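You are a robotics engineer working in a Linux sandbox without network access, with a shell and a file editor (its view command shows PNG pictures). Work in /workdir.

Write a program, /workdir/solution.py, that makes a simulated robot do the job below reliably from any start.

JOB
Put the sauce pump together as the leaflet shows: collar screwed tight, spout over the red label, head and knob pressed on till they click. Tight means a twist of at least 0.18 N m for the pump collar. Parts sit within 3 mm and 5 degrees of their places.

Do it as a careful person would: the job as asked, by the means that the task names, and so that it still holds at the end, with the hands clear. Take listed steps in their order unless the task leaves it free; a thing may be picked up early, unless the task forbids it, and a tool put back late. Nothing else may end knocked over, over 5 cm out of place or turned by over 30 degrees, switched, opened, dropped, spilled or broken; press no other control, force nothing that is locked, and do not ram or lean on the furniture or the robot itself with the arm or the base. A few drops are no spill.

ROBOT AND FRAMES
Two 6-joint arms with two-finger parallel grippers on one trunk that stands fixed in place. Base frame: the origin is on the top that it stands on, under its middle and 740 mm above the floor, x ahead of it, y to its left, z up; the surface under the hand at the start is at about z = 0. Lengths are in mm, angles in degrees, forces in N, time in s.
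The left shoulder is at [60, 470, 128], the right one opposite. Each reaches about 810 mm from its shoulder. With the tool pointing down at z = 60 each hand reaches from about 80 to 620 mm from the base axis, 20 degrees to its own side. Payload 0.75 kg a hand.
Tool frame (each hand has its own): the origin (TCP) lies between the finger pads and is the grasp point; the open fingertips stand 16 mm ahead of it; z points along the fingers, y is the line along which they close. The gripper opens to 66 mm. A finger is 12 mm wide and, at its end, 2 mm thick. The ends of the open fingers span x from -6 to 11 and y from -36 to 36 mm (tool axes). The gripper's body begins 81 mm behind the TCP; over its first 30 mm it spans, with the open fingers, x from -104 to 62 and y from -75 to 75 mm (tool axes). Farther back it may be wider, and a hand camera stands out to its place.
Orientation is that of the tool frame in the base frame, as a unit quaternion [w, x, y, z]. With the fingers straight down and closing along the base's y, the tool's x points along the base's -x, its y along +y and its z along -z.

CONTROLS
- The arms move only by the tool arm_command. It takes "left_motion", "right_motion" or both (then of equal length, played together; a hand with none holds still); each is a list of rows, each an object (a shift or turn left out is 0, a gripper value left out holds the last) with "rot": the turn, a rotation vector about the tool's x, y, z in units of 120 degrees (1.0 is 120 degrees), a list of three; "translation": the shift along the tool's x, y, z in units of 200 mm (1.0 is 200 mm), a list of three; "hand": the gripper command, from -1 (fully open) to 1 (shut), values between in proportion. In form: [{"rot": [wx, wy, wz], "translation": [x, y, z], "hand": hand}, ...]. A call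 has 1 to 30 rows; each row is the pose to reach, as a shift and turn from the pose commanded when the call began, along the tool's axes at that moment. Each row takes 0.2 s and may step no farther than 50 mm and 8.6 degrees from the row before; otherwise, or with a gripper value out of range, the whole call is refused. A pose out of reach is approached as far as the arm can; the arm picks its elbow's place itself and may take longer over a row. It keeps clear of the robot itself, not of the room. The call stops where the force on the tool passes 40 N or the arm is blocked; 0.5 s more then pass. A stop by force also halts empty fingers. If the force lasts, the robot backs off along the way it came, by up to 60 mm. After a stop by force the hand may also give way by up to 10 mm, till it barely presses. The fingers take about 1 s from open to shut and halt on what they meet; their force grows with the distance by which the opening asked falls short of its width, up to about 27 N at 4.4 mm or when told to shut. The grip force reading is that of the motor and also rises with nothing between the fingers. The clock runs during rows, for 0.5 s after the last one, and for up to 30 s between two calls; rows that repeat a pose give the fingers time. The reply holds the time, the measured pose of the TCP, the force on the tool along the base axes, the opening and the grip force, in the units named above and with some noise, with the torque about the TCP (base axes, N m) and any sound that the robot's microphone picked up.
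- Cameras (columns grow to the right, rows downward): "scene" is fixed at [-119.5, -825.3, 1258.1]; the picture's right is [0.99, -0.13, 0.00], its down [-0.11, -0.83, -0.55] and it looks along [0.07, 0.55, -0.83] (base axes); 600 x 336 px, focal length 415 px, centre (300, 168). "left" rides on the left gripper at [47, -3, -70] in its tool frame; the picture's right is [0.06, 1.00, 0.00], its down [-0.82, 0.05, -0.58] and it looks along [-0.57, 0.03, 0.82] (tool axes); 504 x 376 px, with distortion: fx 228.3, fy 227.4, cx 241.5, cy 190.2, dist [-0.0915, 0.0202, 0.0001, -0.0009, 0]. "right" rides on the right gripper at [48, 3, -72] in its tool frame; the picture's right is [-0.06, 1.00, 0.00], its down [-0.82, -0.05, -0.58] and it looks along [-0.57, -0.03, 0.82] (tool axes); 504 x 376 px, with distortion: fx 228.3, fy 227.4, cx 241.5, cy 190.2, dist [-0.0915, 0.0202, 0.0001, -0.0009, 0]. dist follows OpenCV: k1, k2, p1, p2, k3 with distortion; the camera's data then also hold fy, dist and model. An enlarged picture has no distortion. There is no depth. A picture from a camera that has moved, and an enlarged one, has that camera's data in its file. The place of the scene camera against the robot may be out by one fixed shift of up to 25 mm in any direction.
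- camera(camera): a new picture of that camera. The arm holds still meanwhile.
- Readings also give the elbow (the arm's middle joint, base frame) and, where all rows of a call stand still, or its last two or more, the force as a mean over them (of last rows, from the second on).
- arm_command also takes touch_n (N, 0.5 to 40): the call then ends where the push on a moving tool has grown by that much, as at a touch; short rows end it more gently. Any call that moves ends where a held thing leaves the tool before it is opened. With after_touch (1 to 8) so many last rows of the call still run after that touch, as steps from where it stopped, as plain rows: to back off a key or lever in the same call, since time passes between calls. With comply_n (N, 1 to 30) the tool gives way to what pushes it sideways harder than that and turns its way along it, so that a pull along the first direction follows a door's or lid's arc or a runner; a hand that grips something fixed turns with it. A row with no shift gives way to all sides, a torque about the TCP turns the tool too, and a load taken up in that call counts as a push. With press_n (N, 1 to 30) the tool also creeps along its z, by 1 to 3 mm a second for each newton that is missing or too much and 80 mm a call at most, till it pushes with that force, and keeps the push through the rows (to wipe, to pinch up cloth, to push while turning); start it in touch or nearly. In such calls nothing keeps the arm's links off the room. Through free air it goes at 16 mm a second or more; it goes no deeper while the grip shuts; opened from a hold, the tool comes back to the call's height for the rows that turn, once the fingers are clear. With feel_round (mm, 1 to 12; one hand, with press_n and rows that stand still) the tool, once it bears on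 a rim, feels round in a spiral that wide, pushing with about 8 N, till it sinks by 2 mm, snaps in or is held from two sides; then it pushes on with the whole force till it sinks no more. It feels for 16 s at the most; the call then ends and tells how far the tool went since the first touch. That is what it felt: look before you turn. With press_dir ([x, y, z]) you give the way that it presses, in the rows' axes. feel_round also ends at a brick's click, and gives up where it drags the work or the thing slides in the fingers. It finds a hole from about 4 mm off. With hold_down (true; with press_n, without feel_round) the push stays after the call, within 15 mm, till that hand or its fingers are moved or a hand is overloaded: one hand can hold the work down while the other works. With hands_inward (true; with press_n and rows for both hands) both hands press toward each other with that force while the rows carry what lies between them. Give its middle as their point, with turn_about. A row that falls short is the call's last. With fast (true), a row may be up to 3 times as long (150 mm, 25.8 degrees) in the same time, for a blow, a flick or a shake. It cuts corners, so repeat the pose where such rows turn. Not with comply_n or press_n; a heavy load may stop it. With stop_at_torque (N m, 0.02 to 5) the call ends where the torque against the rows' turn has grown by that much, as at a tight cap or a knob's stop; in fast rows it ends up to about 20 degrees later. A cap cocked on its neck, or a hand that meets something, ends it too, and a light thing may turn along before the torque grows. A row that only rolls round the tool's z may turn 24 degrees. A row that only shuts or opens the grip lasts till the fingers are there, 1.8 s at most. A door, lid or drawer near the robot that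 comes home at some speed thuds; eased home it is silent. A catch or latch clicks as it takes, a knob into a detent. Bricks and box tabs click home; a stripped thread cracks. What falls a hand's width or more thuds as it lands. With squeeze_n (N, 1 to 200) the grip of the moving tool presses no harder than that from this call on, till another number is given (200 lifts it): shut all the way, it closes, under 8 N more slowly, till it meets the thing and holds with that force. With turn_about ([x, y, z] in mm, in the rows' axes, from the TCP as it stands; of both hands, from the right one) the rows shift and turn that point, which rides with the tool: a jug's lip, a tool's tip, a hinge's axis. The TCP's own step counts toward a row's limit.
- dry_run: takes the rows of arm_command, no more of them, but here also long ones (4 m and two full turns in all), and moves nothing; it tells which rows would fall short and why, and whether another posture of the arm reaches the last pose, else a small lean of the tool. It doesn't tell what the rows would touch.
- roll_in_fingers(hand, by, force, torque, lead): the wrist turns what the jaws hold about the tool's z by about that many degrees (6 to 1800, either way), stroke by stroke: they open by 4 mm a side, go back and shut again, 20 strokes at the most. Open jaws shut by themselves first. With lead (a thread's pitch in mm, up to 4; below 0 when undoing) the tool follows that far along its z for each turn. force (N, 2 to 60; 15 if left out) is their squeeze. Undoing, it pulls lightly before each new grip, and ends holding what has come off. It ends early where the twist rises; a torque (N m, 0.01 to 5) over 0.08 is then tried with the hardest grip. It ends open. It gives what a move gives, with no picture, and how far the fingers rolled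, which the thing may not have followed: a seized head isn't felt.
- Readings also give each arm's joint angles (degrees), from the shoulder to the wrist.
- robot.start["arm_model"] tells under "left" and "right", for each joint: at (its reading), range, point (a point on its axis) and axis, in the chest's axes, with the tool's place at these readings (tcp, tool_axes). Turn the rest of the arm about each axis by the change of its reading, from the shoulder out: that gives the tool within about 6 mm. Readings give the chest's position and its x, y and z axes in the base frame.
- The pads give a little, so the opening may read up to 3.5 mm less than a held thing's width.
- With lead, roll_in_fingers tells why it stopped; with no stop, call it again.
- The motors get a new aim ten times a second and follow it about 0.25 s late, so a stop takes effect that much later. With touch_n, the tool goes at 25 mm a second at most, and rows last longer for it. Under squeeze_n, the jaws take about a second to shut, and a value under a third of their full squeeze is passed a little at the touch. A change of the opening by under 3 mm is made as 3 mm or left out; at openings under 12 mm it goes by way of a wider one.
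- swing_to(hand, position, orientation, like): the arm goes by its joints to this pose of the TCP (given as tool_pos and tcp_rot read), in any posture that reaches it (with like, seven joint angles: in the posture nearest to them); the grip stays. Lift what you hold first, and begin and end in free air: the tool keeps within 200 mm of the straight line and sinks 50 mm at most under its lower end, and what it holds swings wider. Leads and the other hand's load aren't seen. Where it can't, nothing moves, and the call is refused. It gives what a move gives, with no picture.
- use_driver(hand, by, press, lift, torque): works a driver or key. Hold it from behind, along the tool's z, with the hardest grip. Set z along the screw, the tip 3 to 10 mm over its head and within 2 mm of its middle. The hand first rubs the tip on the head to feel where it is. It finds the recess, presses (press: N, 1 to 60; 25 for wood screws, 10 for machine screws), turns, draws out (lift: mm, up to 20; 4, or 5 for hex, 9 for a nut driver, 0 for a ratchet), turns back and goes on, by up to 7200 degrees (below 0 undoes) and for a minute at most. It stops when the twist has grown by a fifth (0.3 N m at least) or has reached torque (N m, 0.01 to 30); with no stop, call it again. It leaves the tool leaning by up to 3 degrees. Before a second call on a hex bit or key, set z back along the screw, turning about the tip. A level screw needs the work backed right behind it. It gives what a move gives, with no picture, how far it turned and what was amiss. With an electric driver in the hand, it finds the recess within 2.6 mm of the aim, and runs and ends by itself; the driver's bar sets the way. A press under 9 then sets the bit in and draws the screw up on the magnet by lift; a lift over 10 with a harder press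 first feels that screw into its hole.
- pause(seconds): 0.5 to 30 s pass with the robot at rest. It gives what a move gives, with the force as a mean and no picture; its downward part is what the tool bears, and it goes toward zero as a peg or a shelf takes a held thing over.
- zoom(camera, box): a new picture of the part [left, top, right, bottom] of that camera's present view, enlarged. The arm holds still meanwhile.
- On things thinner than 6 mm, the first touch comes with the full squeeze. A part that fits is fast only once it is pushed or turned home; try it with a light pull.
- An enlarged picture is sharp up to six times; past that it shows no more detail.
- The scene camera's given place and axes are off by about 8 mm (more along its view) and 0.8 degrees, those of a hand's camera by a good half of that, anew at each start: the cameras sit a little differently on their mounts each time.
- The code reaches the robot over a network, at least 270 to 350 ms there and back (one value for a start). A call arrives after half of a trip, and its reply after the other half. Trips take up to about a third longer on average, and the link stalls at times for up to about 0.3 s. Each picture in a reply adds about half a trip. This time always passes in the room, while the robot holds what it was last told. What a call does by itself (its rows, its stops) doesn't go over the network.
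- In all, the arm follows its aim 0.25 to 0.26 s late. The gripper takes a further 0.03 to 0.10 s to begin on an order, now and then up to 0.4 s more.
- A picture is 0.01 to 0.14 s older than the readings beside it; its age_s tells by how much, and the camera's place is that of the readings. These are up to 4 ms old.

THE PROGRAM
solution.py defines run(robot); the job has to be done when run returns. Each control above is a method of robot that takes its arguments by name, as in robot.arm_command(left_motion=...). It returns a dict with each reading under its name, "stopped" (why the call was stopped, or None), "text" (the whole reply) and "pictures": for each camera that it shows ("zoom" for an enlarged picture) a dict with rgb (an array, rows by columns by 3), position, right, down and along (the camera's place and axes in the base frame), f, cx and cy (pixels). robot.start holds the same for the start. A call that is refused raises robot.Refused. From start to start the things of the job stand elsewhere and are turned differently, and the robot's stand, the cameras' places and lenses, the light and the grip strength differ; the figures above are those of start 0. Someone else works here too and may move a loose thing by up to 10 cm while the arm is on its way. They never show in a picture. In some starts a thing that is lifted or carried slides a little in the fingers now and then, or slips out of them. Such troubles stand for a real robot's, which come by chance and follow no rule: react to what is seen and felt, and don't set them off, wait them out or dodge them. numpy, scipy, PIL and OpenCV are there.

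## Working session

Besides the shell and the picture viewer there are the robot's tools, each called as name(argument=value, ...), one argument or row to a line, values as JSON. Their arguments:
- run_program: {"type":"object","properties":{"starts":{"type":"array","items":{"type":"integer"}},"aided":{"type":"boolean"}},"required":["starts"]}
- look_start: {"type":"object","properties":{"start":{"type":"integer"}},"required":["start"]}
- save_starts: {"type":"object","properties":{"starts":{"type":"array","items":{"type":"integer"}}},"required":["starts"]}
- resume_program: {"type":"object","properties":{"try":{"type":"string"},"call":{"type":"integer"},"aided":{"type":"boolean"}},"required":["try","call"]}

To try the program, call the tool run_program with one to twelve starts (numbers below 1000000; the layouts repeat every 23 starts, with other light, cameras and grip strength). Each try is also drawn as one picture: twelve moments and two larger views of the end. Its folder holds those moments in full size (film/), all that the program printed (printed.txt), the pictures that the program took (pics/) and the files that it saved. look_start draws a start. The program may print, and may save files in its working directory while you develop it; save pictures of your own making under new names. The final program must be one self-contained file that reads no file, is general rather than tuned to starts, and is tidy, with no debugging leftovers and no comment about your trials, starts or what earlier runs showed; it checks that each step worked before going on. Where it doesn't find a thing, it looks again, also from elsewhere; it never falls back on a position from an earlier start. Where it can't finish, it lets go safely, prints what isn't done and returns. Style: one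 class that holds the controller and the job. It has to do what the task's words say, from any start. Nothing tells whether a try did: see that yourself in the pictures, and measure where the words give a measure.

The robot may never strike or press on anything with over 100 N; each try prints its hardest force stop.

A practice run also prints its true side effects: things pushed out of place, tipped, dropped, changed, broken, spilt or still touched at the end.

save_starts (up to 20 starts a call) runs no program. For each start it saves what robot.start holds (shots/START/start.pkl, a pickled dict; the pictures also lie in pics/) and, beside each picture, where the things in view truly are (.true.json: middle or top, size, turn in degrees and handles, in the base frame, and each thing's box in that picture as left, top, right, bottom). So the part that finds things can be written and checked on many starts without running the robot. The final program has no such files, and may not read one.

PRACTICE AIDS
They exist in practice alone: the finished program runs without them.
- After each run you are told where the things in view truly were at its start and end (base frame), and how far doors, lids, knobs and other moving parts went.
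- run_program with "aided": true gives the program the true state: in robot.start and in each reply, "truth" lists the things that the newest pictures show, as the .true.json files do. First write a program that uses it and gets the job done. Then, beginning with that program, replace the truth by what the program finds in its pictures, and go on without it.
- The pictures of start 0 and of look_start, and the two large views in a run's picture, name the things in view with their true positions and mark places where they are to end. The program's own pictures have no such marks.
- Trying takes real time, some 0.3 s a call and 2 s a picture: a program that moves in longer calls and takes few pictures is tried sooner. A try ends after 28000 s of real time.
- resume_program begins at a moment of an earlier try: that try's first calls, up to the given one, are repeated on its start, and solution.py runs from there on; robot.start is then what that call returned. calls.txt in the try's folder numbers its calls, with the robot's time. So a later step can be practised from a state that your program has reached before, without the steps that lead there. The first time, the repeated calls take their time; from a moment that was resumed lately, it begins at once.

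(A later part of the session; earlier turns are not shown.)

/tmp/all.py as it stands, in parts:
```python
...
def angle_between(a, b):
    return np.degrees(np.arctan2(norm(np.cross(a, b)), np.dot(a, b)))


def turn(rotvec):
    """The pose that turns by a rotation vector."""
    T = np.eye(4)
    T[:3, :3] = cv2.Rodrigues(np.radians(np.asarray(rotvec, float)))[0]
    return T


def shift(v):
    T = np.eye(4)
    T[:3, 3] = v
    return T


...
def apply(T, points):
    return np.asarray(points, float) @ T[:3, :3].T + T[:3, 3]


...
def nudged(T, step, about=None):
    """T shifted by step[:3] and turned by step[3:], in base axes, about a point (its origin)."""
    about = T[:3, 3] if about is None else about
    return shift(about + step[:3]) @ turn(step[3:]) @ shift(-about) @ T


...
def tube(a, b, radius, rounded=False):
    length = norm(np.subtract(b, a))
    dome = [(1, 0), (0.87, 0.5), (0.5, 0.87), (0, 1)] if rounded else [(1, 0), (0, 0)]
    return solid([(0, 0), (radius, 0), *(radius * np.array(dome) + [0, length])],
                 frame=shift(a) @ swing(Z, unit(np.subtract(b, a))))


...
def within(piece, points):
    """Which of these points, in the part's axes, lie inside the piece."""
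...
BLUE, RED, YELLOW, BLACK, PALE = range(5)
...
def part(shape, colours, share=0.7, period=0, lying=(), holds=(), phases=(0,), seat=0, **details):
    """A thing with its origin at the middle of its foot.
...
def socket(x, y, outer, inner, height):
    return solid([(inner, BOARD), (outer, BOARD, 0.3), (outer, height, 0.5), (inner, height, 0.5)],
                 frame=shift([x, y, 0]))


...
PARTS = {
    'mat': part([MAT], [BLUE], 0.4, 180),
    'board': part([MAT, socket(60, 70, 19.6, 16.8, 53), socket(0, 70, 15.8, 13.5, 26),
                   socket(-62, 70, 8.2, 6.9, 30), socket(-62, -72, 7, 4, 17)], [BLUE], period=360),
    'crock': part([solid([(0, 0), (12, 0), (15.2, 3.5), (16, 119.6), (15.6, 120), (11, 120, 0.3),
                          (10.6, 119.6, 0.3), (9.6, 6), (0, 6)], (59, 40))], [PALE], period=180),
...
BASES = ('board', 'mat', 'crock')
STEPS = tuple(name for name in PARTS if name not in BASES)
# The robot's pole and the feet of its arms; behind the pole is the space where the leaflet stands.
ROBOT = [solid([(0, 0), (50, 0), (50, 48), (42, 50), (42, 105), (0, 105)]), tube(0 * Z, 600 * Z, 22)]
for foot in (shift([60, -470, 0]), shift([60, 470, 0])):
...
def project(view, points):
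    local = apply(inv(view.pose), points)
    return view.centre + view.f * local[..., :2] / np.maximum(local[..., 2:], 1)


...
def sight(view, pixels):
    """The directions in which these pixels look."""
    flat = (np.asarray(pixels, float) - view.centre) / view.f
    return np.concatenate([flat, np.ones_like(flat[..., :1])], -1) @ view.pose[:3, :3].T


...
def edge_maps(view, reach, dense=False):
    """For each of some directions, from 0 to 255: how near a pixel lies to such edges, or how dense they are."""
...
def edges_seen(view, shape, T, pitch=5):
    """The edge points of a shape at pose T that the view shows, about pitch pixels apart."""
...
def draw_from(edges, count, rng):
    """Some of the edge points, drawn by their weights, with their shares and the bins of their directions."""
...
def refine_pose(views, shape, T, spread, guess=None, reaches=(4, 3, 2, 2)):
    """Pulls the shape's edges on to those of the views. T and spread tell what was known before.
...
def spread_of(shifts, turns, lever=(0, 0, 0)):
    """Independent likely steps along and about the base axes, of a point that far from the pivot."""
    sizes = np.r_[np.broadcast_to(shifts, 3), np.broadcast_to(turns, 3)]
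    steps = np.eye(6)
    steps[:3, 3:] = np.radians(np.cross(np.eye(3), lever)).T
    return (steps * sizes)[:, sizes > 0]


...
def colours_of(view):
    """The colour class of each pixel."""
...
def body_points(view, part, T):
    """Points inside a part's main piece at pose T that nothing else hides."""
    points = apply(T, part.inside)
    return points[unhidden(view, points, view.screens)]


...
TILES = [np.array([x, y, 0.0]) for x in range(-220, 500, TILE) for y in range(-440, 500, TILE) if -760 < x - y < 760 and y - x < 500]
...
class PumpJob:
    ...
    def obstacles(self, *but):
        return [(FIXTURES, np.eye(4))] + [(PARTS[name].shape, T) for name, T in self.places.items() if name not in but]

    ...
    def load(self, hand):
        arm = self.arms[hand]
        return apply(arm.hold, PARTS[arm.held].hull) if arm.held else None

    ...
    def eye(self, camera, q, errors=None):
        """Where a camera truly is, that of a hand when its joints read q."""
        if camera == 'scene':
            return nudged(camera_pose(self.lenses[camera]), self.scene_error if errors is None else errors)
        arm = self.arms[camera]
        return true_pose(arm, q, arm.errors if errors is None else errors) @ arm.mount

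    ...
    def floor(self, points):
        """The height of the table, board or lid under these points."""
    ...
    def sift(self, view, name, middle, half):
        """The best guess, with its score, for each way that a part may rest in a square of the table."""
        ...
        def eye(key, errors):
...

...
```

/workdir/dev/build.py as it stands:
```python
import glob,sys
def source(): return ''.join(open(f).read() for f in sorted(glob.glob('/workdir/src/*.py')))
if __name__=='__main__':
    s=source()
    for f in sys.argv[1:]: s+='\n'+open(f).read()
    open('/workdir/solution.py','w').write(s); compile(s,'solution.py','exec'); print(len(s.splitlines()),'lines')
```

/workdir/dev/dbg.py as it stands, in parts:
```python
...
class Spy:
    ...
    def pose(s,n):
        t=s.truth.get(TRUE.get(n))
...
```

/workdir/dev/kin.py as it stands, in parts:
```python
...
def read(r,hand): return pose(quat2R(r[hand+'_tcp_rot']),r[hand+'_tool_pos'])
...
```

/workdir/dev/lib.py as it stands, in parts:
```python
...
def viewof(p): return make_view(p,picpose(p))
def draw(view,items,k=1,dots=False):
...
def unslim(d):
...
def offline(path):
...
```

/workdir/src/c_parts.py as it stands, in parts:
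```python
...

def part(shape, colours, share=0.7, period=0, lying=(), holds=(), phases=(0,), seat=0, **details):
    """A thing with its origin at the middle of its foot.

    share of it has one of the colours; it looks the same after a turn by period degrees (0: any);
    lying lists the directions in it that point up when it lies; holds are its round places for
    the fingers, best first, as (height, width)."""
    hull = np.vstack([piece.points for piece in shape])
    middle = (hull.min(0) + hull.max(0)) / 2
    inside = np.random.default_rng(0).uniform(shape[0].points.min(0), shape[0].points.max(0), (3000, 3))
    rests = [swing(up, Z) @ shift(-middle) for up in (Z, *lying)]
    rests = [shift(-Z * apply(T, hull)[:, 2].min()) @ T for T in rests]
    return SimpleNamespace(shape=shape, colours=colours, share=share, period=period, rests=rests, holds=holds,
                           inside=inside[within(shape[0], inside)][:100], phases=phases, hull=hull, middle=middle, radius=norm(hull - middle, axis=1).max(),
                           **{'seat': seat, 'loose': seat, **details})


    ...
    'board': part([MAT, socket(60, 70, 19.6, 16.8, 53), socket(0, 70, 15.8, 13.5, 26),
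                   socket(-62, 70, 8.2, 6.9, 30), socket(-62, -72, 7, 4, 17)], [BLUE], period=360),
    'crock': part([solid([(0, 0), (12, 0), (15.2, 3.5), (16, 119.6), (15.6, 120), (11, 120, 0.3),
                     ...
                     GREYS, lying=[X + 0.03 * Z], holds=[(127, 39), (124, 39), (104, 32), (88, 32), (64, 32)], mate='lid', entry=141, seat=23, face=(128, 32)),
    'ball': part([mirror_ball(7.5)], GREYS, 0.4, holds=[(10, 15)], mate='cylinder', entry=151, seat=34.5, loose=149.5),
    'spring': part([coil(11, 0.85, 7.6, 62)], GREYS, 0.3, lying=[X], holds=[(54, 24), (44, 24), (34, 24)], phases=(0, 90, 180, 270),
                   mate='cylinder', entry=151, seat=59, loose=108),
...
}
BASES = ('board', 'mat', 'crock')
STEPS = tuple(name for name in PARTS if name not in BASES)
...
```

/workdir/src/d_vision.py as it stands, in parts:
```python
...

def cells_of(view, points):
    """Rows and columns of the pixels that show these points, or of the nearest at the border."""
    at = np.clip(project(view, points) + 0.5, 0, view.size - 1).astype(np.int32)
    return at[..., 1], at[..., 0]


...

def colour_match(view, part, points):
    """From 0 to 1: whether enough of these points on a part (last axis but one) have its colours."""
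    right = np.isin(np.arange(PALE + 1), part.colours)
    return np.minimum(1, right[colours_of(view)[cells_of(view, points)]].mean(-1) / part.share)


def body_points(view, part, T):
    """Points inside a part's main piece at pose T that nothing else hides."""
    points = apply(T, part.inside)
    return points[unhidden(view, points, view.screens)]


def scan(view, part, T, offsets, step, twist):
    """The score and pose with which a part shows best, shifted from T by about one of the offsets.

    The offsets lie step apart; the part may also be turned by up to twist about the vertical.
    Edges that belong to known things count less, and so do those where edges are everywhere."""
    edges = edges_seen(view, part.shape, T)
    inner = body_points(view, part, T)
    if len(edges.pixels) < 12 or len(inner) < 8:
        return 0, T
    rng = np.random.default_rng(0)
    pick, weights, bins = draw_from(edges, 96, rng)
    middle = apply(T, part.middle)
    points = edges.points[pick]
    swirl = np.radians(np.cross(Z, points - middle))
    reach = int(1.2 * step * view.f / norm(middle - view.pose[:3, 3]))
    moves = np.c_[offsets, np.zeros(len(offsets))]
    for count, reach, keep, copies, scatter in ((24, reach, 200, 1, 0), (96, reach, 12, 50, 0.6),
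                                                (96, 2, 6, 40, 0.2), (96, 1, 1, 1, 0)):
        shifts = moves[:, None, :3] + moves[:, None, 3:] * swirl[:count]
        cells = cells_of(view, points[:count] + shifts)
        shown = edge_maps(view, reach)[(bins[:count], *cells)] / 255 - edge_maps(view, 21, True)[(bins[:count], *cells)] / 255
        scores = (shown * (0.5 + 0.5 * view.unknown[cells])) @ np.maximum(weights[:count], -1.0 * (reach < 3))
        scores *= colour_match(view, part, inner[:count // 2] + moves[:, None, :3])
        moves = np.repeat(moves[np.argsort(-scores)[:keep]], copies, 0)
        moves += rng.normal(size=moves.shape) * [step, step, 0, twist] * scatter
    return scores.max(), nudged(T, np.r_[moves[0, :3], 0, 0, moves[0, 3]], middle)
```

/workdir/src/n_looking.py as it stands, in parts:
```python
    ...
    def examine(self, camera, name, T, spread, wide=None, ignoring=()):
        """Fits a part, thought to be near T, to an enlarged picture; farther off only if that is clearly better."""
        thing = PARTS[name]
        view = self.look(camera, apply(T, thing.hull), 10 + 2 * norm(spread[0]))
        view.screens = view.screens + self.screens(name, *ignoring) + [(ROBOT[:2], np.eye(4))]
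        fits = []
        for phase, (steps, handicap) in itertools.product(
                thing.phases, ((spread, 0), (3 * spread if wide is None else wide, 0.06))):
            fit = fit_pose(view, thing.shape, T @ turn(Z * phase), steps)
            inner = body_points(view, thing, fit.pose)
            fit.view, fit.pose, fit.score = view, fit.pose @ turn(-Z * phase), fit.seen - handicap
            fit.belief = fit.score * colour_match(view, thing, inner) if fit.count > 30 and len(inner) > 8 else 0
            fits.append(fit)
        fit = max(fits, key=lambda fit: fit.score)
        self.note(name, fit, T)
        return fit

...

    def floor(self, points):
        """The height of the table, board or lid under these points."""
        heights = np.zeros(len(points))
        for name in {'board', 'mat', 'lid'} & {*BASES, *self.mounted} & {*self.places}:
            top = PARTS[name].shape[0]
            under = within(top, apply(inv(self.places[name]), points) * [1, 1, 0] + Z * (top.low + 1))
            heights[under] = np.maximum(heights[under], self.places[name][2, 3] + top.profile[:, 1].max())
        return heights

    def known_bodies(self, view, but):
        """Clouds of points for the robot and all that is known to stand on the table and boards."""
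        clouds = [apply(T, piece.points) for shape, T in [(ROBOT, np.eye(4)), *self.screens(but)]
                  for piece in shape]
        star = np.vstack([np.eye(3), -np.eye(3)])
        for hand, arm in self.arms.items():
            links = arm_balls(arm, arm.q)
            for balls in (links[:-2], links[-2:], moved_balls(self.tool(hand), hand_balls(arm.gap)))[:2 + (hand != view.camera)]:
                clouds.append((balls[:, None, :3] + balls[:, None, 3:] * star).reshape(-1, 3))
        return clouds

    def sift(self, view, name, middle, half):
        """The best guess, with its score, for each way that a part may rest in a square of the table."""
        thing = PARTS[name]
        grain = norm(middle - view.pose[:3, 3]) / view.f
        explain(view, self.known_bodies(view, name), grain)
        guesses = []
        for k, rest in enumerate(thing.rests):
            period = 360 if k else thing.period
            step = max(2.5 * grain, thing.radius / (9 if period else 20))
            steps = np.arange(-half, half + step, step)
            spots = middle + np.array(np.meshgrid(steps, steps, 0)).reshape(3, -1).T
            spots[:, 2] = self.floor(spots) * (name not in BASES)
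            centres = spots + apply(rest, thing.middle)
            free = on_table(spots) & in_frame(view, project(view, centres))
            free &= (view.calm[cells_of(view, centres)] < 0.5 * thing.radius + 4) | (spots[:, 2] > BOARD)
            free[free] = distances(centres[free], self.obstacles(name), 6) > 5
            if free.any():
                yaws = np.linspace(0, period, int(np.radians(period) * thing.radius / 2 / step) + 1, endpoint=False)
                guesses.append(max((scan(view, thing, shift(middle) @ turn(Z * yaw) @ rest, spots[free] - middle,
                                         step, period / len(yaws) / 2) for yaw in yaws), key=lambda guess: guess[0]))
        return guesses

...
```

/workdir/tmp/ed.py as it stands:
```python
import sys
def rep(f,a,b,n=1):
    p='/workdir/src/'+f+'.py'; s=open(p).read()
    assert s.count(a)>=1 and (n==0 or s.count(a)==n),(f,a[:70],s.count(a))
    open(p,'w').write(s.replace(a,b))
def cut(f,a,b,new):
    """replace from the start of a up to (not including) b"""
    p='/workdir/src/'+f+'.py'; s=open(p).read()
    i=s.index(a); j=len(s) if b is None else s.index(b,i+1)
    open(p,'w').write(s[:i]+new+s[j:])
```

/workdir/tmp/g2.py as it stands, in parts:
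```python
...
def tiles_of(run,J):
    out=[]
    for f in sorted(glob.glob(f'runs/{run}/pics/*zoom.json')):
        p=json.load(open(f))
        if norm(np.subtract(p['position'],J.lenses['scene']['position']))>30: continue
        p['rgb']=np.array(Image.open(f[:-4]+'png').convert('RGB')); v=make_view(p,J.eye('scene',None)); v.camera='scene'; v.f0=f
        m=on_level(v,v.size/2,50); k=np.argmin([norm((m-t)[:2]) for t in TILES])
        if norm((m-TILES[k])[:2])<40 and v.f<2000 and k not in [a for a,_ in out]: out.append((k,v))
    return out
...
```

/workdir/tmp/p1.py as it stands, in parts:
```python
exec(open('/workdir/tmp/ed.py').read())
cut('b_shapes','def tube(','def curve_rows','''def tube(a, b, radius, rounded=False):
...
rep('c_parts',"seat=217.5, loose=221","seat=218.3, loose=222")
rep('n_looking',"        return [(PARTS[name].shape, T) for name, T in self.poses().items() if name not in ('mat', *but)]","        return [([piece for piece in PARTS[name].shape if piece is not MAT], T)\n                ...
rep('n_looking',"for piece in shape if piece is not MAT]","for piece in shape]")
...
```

View /workdir/tmp/m1.png

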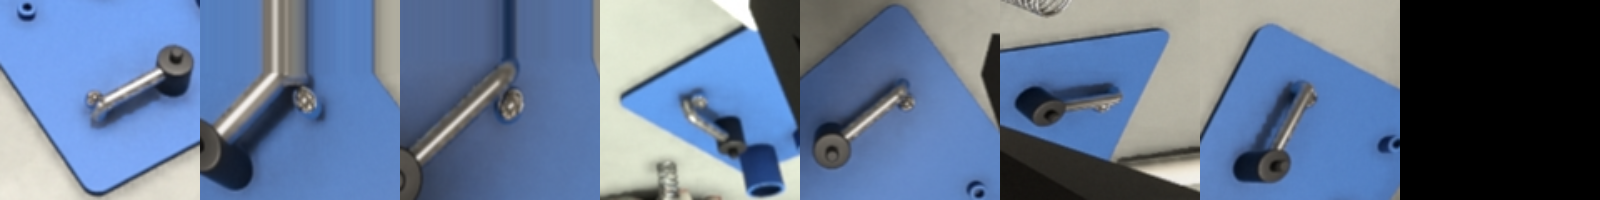

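```bash
cd /workdir; cat > tmp/h1.py <<'E'
exec(open('/workdir/tmp/ed.py').read())
# ---- parts
rep('c_parts',"""                   socket(-62, 70, 8.2, 6.9, 30), socket(-62, -72, 7, 4, 17)], [BLUE], period=360),""",
"""                   socket(-62, 70, 8.2, 6.9, 30), socket(-62, -72, 7, 4, 17), socket(-62, 0, 6.8, 5.5, 18.5),
                   socket(46, -10, 5, 3.8, 18.5)], [BLUE], period=360),""")
rep('c_parts',"phases=(0,), seat=0, **details):","phases=(0,), shiny=False, seat=0, **details):")
rep('c_parts',"phases=phases, hull=hull,","phases=phases, shiny=shiny, hull=hull,")
rep('c_parts',"GREYS, 0.4, holds=[(10, 15)],","GREYS, 0.4, holds=[(10, 15)], shiny=True,")
rep('c_parts',"phases=(0, 90, 180, 270),","phases=(0, 90, 180, 270), shiny=True,")
rep('c_parts',"BASES = (","# Where the ball may perch on the board's pegs.\nPERCHES = np.array([(-62, -72, 15.5), (-62, 0, 18.5), (46, -10, 18.5)])\nBASES = (")
# ---- vision
rep('d_vision','''def cells_of(view, points):''','''def texture_of(view, point):
    """Which pixels show fine detail, as on a coil or a mirror ball, at the scale of things at that point."""
    if 'texture' not in view.maps:
        scale = view.f / norm(point - view.pose[:3, 3])
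        grey = np.log(view.rgb.mean(2, dtype=np.float32) + 30)
        fine = np.abs(cv2.GaussianBlur(grey, (0, 0), 0.6 * scale) - cv2.GaussianBlur(grey, (0, 0), 1.5 * scale))
        view.maps['texture'] = cv2.GaussianBlur(fine, (0, 0), scale) > 0.02
    return view.maps['texture']


def cells_of(view, points):''')
cut('d_vision','def colour_match','def body_points','''def looks_like(view, part, points):
    """From 0 to 1: whether enough of these points on a part (last axis but one) have its colours and texture."""
    cells = cells_of(view, points)
    match = np.minimum(1, np.isin(np.arange(PALE + 1), part.colours)[colours_of(view)[cells]].mean(-1) / part.share)
    if part.shiny:
        match *= np.minimum(1, texture_of(view, points.reshape(-1, 3).mean(0))[cells].mean(-1) / 0.8) ** 2
    return match


''')
cut('d_vision','def scan(',None,'''def distinct(scores, points, apart, count):
    """The indices of the best scores whose points lie that far from those of all better ones."""
    chosen = []
    for k in np.argsort(np.negative(scores)):
        if len(chosen) < count and all(norm(points[k] - points[j]) > apart for j in chosen):
            chosen.append(k)
    return chosen


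def scan(view, part, T, offsets, step, twist):
    """The scores and poses with which a part shows best, shifted from T by about one of the offsets.

    The offsets lie step apart; the part may also be turned by up to twist about the vertical.
    Edges that belong to known things count less, and so do those where edges are everywhere."""
    edges = edges_seen(view, part.shape, T)
    inner = body_points(view, part, T)
    if len(edges.pixels) < 12 or len(inner) < 8:
        return []
    rng = np.random.default_rng(0)
    pick, weights, bins = draw_from(edges, 96, rng)
    middle = apply(T, part.middle)
    points = edges.points[pick]
    swirl = np.radians(np.cross(Z, points - middle))

    def rate(moves, count, reach):
        shifts = moves[:, None, :3] + moves[:, None, 3:] * swirl[:count]
        cells = cells_of(view, points[:count] + shifts)
        near, dense = (edge_maps(view, *kind)[(bins[:count], *cells)] / 255 for kind in ([reach], [21, True]))
        scores = ((near - dense) * (0.5 + 0.5 * view.unknown[cells])) @ np.maximum(weights[:count], -1.0 * (reach < 3))
        body = inner[:count // 2] + moves[:, None, :3]
        return (scores + 0.2 * part.shiny * view.unknown[cells_of(view, body)].mean(1)) * looks_like(view, part, body)

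    reach = int(1.2 * step * view.f / norm(middle - view.pose[:3, 3]))
    coarse = np.c_[offsets, np.zeros(len(offsets))]
    coarse = coarse[np.argsort(-rate(coarse, 24, reach))[:200]]
    scores = rate(coarse, 96, reach)
    guesses = []
    for k in distinct(scores, coarse, 4 * step, 1 + 2 * part.shiny):
        moves = coarse[np.argsort(-scores)[:12]] if not guesses else coarse[[k] * 6]
        for copies, scatter, reach, keep in ((50, 0.6, 2, 6), (40, 0.2, 1, 1)):
            moves = np.repeat(moves, copies, 0)
            moves += rng.normal(size=moves.shape) * [step, step, 0, twist] * scatter
            fine = rate(moves, 96, reach)
            moves = moves[np.argsort(-fine)[:keep]]
        guesses.append((fine.max(), nudged(T, np.r_[moves[0, :3], 0, 0, moves[0, 3]], middle)))
    return guesses
''')
rep('n_looking','colour_match','looks_like')
cut('n_looking','    def floor(','    def known_bodies','''    def floor(self, points, name=None):
        """The height at which a part would rest at these points: on the table, a board, a peg or the lid."""
        heights = np.zeros(len(points))
        for base in {'board', 'mat', 'lid'} & {*BASES, *self.mounted} & {*self.places}:
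            top = PARTS[base].shape[0]
            under = within(top, apply(inv(self.places[base]), points) * [1, 1, 0] + Z * (top.low + 1))
            heights[under] = np.maximum(heights[under], self.places[base][2, 3] + top.profile[:, 1].max())
        for perch in apply(self.places['board'], PERCHES) if name == 'ball' else ():
            heights[norm((points - perch)[:, :2], axis=1) < 6] = perch[2]
        return heights

    def height_over_floor(self, name, T):
        points = apply(T, PARTS[name].middle * [[1, 1, 0]] if name == 'ball' else PARTS[name].hull)
        return (points[:, 2] - self.floor(points, name)).min()

''')
rep('n_looking','''        """The best guess, with its score, for each way that a part may rest in a square of the table."""''','''        """The best guesses, with their scores, for each way that a part may rest in a square of the table."""''')
rep('n_looking',"self.floor(spots) * (name not in BASES)","self.floor(spots, name) * (name not in BASES)")
rep('n_looking',"self.obstacles(name), 6) > 5","self.obstacles(name, 'board'), 6) > 5")
cut('n_looking','                guesses.append(max((scan','        return guesses','''                found = [guess for yaw in yaws for guess in scan(view, thing, shift(middle) @ turn(Z * yaw) @ rest,
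                                                                 spots[free] - middle, step, period / len(yaws) / 2)]
                middles = [apply(T, thing.middle) for _, T in found]
                guesses += [found[k] for k in distinct([score for score, _ in found], middles, thing.radius, 3)]
''')
E
python3 tmp/h1.py; sed -i 's/<40 and v.f<2000/<75 and v.f<2000/' tmp/g2.py; time python3 tmp/g2.py spring 025_start13 025_start12 025_start0 025_start5 | cut -c1-50; python3 tmp/g2.py ball 025_start12 025_start0 025_start5 025_start13 | awk 'NR%8!=0 && NR%8!=7'
```

```text
025_start13 [327.0, 30.0, 12.0] 90
  0.36 [-647.  213.   -1.] 90 077 1757
  0.33 [-22. 444.  -1.] 90 075 1210
  0.33 [-598.  238.   -1.] 90 077 1757
  0.30 [-553. -519.   -1.] 90 084 1710
  0.28 [-561. -514.   19.] 0 084 1710
  0.25 [-393. -345.   -1.] 90 008 1991
  0.25 [-613.  187.   -1.] 90 077 1757
025_start12 [375.0, 318.0, 31.0] 0
  0.40 [-676.  -83.  -20.] 90 079 1514
  0.33 [-585. -828.  -20.] 90 086 1678
  0.31 [-693. -725.  -20.] 90 086 1678
  0.28 [-682. -728.    0.] 0 086 1678
  0.27 [-646.  -85.    0.] 0 079 1514
  0.25 [-38.   1. -20.] 90 070 1049
  0.22 [-43. 128. -20.] 90 077 998
025_start0 [44.0, 86.0, 12.0] 90
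  0.36 [259. 252.  -1.] 90 080 1857
  0.35 [316. 306.  -1.] 90 085 1878
  0.35 [259. 347.  -1.] 90 080 1857
  0.35 [256. 245.  -1.] 90 073 1702
  0.34 [305. 347.  -1.] 90 085 1878
  0.33 [282. 301.  -1.] 90 080 1857
  0.32 [294. 245.  -1.] 90 078 1721
025_start5 [40.0, 80.0, 31.0] 0
  0.35 [-13.   1. -20.] 90 070 1426
  0.34 [ 3. -0.  0.] 0 070 1426
  0.30 [283. 374.   0.] 0 078 1217
  0.30 [-59.  12. -20.] 90 070 1426
  0.28 [-343.  155.  -20.] 90 080 1647
  0.28 [284. 382. -20.] 90 078 1217
  0.25 [-313.  128.  -20.] 90 080 1647
025_start12 [360.0, 158.0, 16.0] 33
  0.46 [-53. 302.  -8.] 0 077 998
  0.46 [-682.   52.   -8.] 0 079 1514
  0.45 [-692.   40.   -8.] 0 079 1514
  0.45 [-663. -570.   -8.] 0 086 1678
  0.43 [-662.   73.   -8.] 0 079 1514
025_start0 [240.0, 59.0, 16.0] 0
  0.59 [ 3.  2. -0.] 0 071 1548
  0.47 [146. 315.  -8.] 0 085 1878
  0.46 [-516.  174.   -8.] 0 082 1662
  0.46 [130. 397.  -8.] 0 085 1878
  0.43 [-502.  225.   -8.] 0 082 1662
025_start5 [332.0, 125.0, 16.0] 0
  0.67 [-1.  2. -0.] 0 071 1214
  0.49 [-26. 348.  -8.] 0 078 1217
  0.35 [-359.  -20.   -8.] 0 070 1426
  0.34 [-37. 358.  -8.] 0 078 1217
  0.33 [-610. -523.   -8.] 0 087 1639
025_start13 [295.0, 132.0, 16.0] 0
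  0.60 [-8.  1. -0.] 0 068 1195
  0.48 [ 14. 279.  -8.] 0 075 1210
  0.44 [-527. -616.   -8.] 0 084 1710
  0.39 [-550.  135.   -8.] 0 077 1757
  0.39 [-534. -562.   -8.] 0 084 1710
real	1m11.946s
user	1m10.508s
sys	0m0.401s
```

```bash
cd /workdir; cat > tmp/g4.py <<'E'
import sys; __name__='x'
exec(open('/workdir/tmp/g2.py').read())
ims=[]
for run in ('025_start13','025_start12','025_start0'):
    J=offline(glob.glob(f'runs/{run}/state_*found.pkl')[0]); t=pickle.load(open(sorted(glob.glob(f'runs/{run}/fits/*_spring.pkl'))[0],'rb'))[-1]
    J.places.pop('spring',0); J.places.pop('ball',0)
    c=np.array(t['centre']); mid=min(TILES,key=lambda m:norm((m-c)[:2]))
    k,v=max(tiles_of(run,J),key=lambda kv:min(project(kv[1],c).min(),(kv[1].size-project(kv[1],c)).min()))
    G=J.sift(v,'spring',c*[1,1,0],40)
    print(run,TILES[k],mid,*['| %.2f %s %d'%(s,(apply(T,PARTS['spring'].middle)-c).round().astype(int),angle_between(Z,T[:3,2])) for s,T in sorted(G,key=lambda g:-g[0])[:3]])
    im=draw(v,[(PARTS['spring'].shape,max(G,key=lambda g:g[0])[1],(0,255,0))]); im2=np.dstack([v.maps['texture']*255,v.unknown*128,v.maps['texture']*255]).astype(np.uint8)
    ims.append(np.vstack([cv2.resize(a,(533,298)) for a in (im,im2)]))
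cv2.imwrite('tmp/m1.png',np.hstack(ims))
E
python3 tmp/g4.py
```

```text
025_start13 [220. 220.   0.] [220.   0.   0.] | 0.38 [-8  0 -1] 90 | 0.26 [ 16 -15  19] 0 | 0.25 [-13  33  -1] 90
025_start12 [220. 440.   0.] [440. 220.   0.] | 0.49 [ 6 -3  0] 0 | 0.42 [  0  -2 -20] 90 | 0.13 [  8  38 -20] 90
025_start0 [0. 0. 0.] [0. 0. 0.] | 0.27 [17 27 -1] 90 | 0.24 [17 10 19] 0 | 0.20 [37 -1 -1] 90
```

View /workdir/tmp/m1.png

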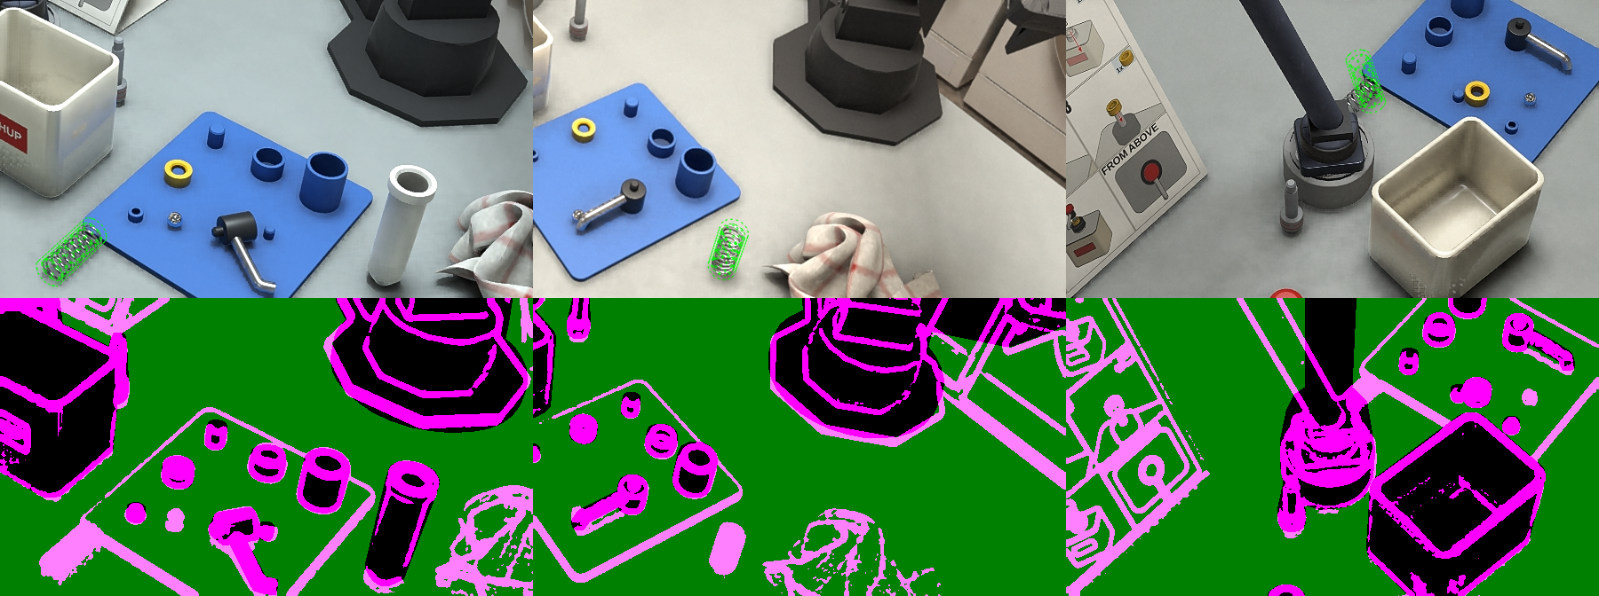

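```bash
cd /workdir; cat > tmp/g5.py <<'E'
exec(open('/workdir/dev/lib.py').read())
ims=[]
for s in (0,1,3,5,6,12,13,23):
    st=pickle.load(open(f'shots/{s}/start.pkl','rb')); v=viewof(st['pictures']['scene'])
    im=draw(v,[(ROBOT[:2],np.eye(4),(0,255,0))],k=2); c=project(v,Z*200.)*2
    ims.append(cv2.getRectSubPix(im,(400,400),(float(c[0]),float(c[1])))); print(s,v.pose[:3,3])
cv2.imwrite('tmp/m1.png',np.vstack([np.hstack(ims[:4]),np.hstack(ims[4:])]))
E
python3 tmp/g5.py
```

```text
0 [-119.5 -825.3 1258.1]
1 [1013.6  154.1  722.7]
3 [ -78.7 -643.6  958.3]
5 [834.4 -13.5 966.5]
6 [858.1 -40.8 840.4]
12 [910.4 189.  846. ]
13 [1008.3  -85.9  777.2]
23 [ 781.3 -101.4  922. ]
```

View /workdir/tmp/m1.png

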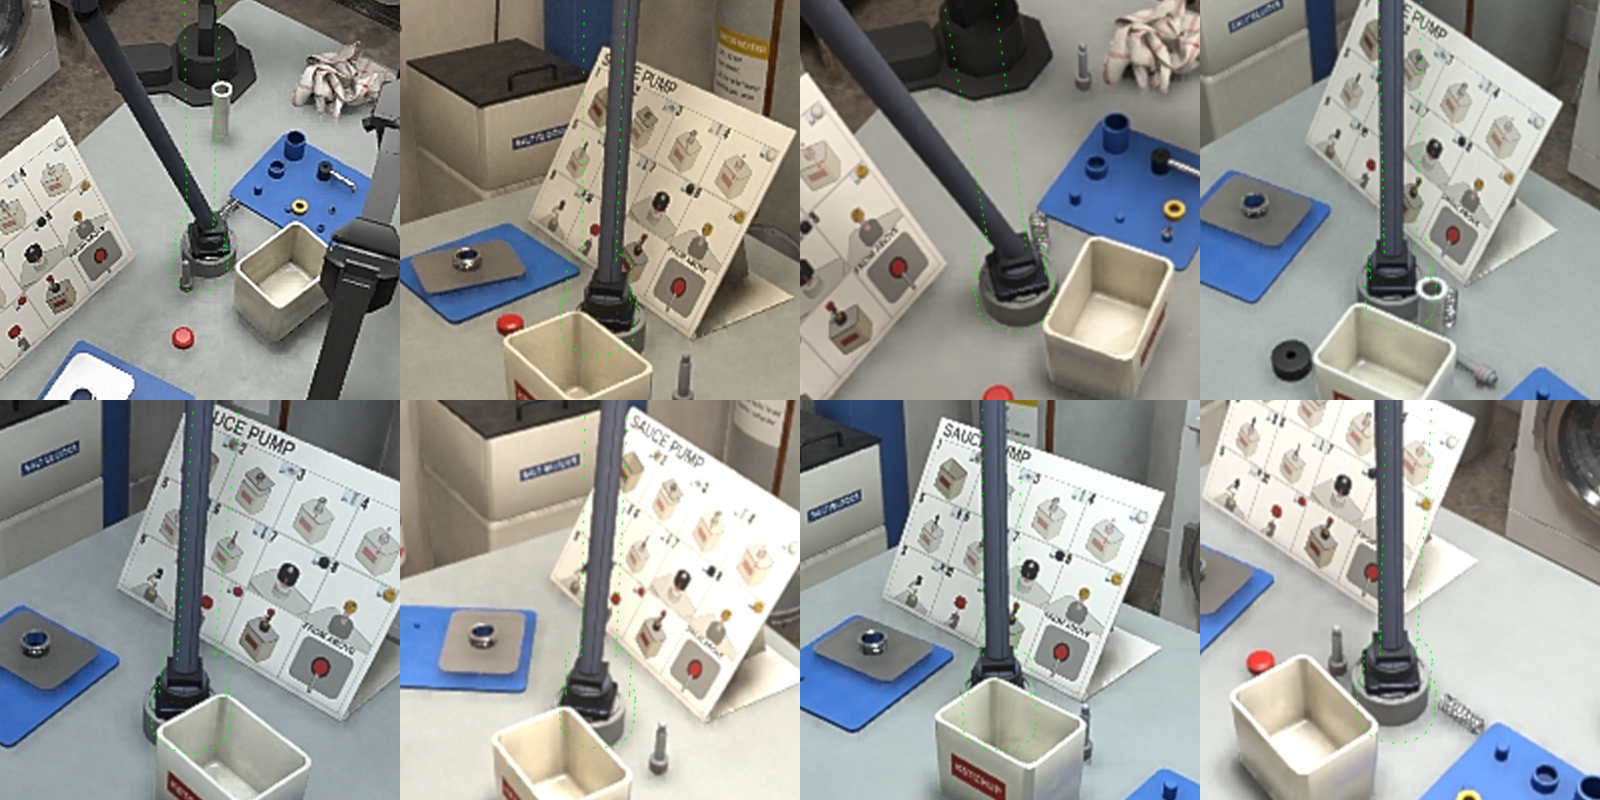

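```bash
cd /workdir; cat > tmp/g6.py <<'E'
exec(open('/workdir/dev/lib.py').read())
ims=[]
for s in range(40):
    st=pickle.load(open(f'shots/{s}/start.pkl','rb')); p=st['pictures']['scene']
    if p['position'][0]<300 : print(s,p['position'],end=' ')
print()
def shape(a,z0,x0=0,L=700): 
    return [ROBOT[0],tube([x0,0,z0],np.array([x0,0,z0])+L*np.array([-np.sin(np.radians(a)),0,np.cos(np.radians(a))]),19)]
for s in (0,3,17,22):
    st=pickle.load(open(f'shots/{s}/start.pkl','rb')); v=viewof(st['pictures']['scene'])
    best=max(((refine_pose([v],shape(a,70)[1:],np.eye(4),spread_of(12,0.01),reaches=(6,4,2)).seen,a) for a in range(10,45)))
    f=refine_pose([v],shape(best[1],70)[1:],np.eye(4),spread_of(12,0.01),reaches=(6,4,2)); print(s,best,f.pose[:3,3])
    im=draw(v,[(shape(best[1],70),f.pose,(0,255,0))],k=2); c=project(v,np.array([-100,0,300.]))*2
    ims.append(cv2.getRectSubPix(im,(400,560),(float(c[0]),float(c[1]))))
cv2.imwrite('tmp/m1.png',np.hstack(ims))
E
python3 tmp/g6.py
```

```text
0 [-119.5 -825.3 1258.1] 3 [ -78.7 -643.6  958.3] 8 [ -79.7 -849.1 1207.9] 17 [   3.5 -626.5  958.4] 26 [-284.6 -648.6  862. ] 
0 (np.float64(0.39174345694086915), 19) [ 1.41 -3.29 -1.95]
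3 (np.float64(0.41282382776100823), 18) [10.11  0.81  1.82]
17 (np.float64(0.4268462205261292), 19) [-4.6  -1.11 -0.69]
22 (np.float64(0.6114080165899997), 43) [ 0.54 -0.64 -1.76]
```

View /workdir/tmp/m1.png

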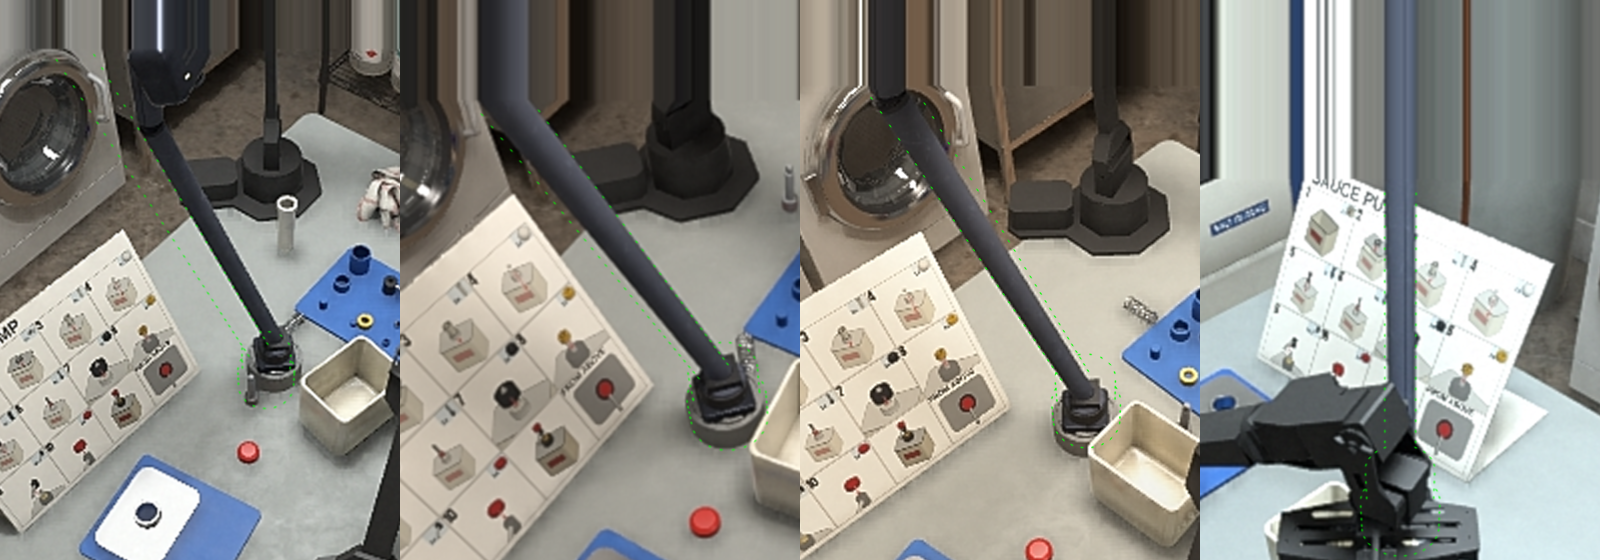

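```bash
cd /workdir; python3 - <<'E'
exec(open('/workdir/dev/lib.py').read())
for s,pts in ((0,[(270,340),(151,130),(205,70),(165,100)]),(3,[(320,372),(105,112)]),(17,[(280,392),(92,108)])):
    st=pickle.load(open(f'shots/{s}/start.pkl','rb')); v=viewof(st['pictures']['scene']); c=project(v,np.array([-100,0,300.]))*2
    for p in pts:
        r=sight(v,(np.array(p)-[200,280]+c)/2); e=v.pose[:3,3]; print(s,(e-r*e[1]/r[1]).round())
E
```

```text
0 [  9.   0. 129.]
0 [-143.    0.  585.]
0 [-73.   0. 663.]
0 [-122.    0.  627.]
3 [  7.   0. 103.]
3 [-135.    0.  507.]
17 [-12.   0.  68.]
17 [-173.    0.  528.]
```

```bash
cd /workdir; python3 - <<'E'
exec(open('/workdir/tmp/ed.py').read())
rep('c_parts',"tube(0 * Z, 600 * Z, 22)]","tube(95 * Z, [-155, 0, 570], 20),\n         tube([-170, 0, 570], [-50, 0, 690], 50)]")
rep('c_parts',"The robot's pole and","The robot's leaning pole and")
rep('d_vision',"scale) > 0.02","scale) > 0.025")
E
cat > tmp/g7.py <<'E'
exec(open('/workdir/dev/lib.py').read())
for name in ('ball','spring'):
  good=[];bad=[]
  for f in sorted(glob.glob(f'runs/02[3-9]*/fits/*_{name}.pkl')):
    d,_,T,pose,poses,t=pickle.load(open(f,'rb'))
    if not t or d.get('gap',66)<60 and d['camera']!='scene': continue
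    v=unslim(d); thing=PARTS[name]; err=norm(apply(pose,thing.middle)-t['centre'])
    inner=body_points(v,thing,pose)
    if len(inner)<9: continue
    fit=refine_pose([v],thing.shape,pose,spread_of(.1,.1),reaches=(2,)); s=fit.seen if name=='ball' else max(refine_pose([v],thing.shape,pose@turn(Z*p),spread_of(.1,.1),reaches=(2,)).seen for p in thing.phases)
    if s<0.28: continue
    (good if err<12 else bad).append('%s%.2f:%.2f'%(d['camera'][0]+('^' if t['centre'][2]>40 else ''),s,texture_of(v,inner.mean(0))[cells_of(v,inner)].mean()))
  print(name,'good',*good); print(name,'bad',*bad)
E
python3 tmp/g7.py
```

```text
ball good s0.72:1.00 l0.60:1.00 l0.63:1.00 s0.64:0.98 l0.71:0.99 l0.59:1.00 l0.60:1.00 l0.60:1.00 l^0.37:0.44 s0.62:1.00 l0.58:1.00 l0.55:1.00 l^0.36:0.43 s0.66:1.00 l0.75:0.97 l0.73:0.96 l^0.34:0.65
ball bad s0.51:0.15 s0.42:0.18 s0.35:1.00 s0.37:1.00 s0.44:0.65 s0.45:0.88 s0.30:0.57 l0.43:0.96 r0.36:1.00 l0.37:1.00 l0.30:0.85 l0.36:1.00
spring good s0.62:0.95 l0.70:0.77 l0.61:0.92 l0.45:0.95 s0.49:1.00 l0.38:0.98 l0.39:0.80 r0.40:0.86 r0.46:0.92 r0.49:1.00 r0.48:0.97 s0.41:0.96 l0.56:0.93 l0.51:0.99
spring bad s0.38:0.09 l0.28:0.99 l0.77:0.99 l0.50:0.09 l0.28:0.33 l0.34:0.12 r0.29:0.37 s0.47:0.08 s0.36:0.07 r0.70:0.96 r0.31:0.41 r0.56:0.36 s0.48:0.99 l0.54:0.94 l0.32:0.74 l0.50:1.00 r0.35:0.08 r0.32:0.81 l0.33:0.72 l0.39:0.12 l0.43:0.22 l0.54:0.95 l0.29:0.80 l0.34:0.53 l0.35:0.35 l0.72:0.23 r0.45:0.81 r^0.79:0.91
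```

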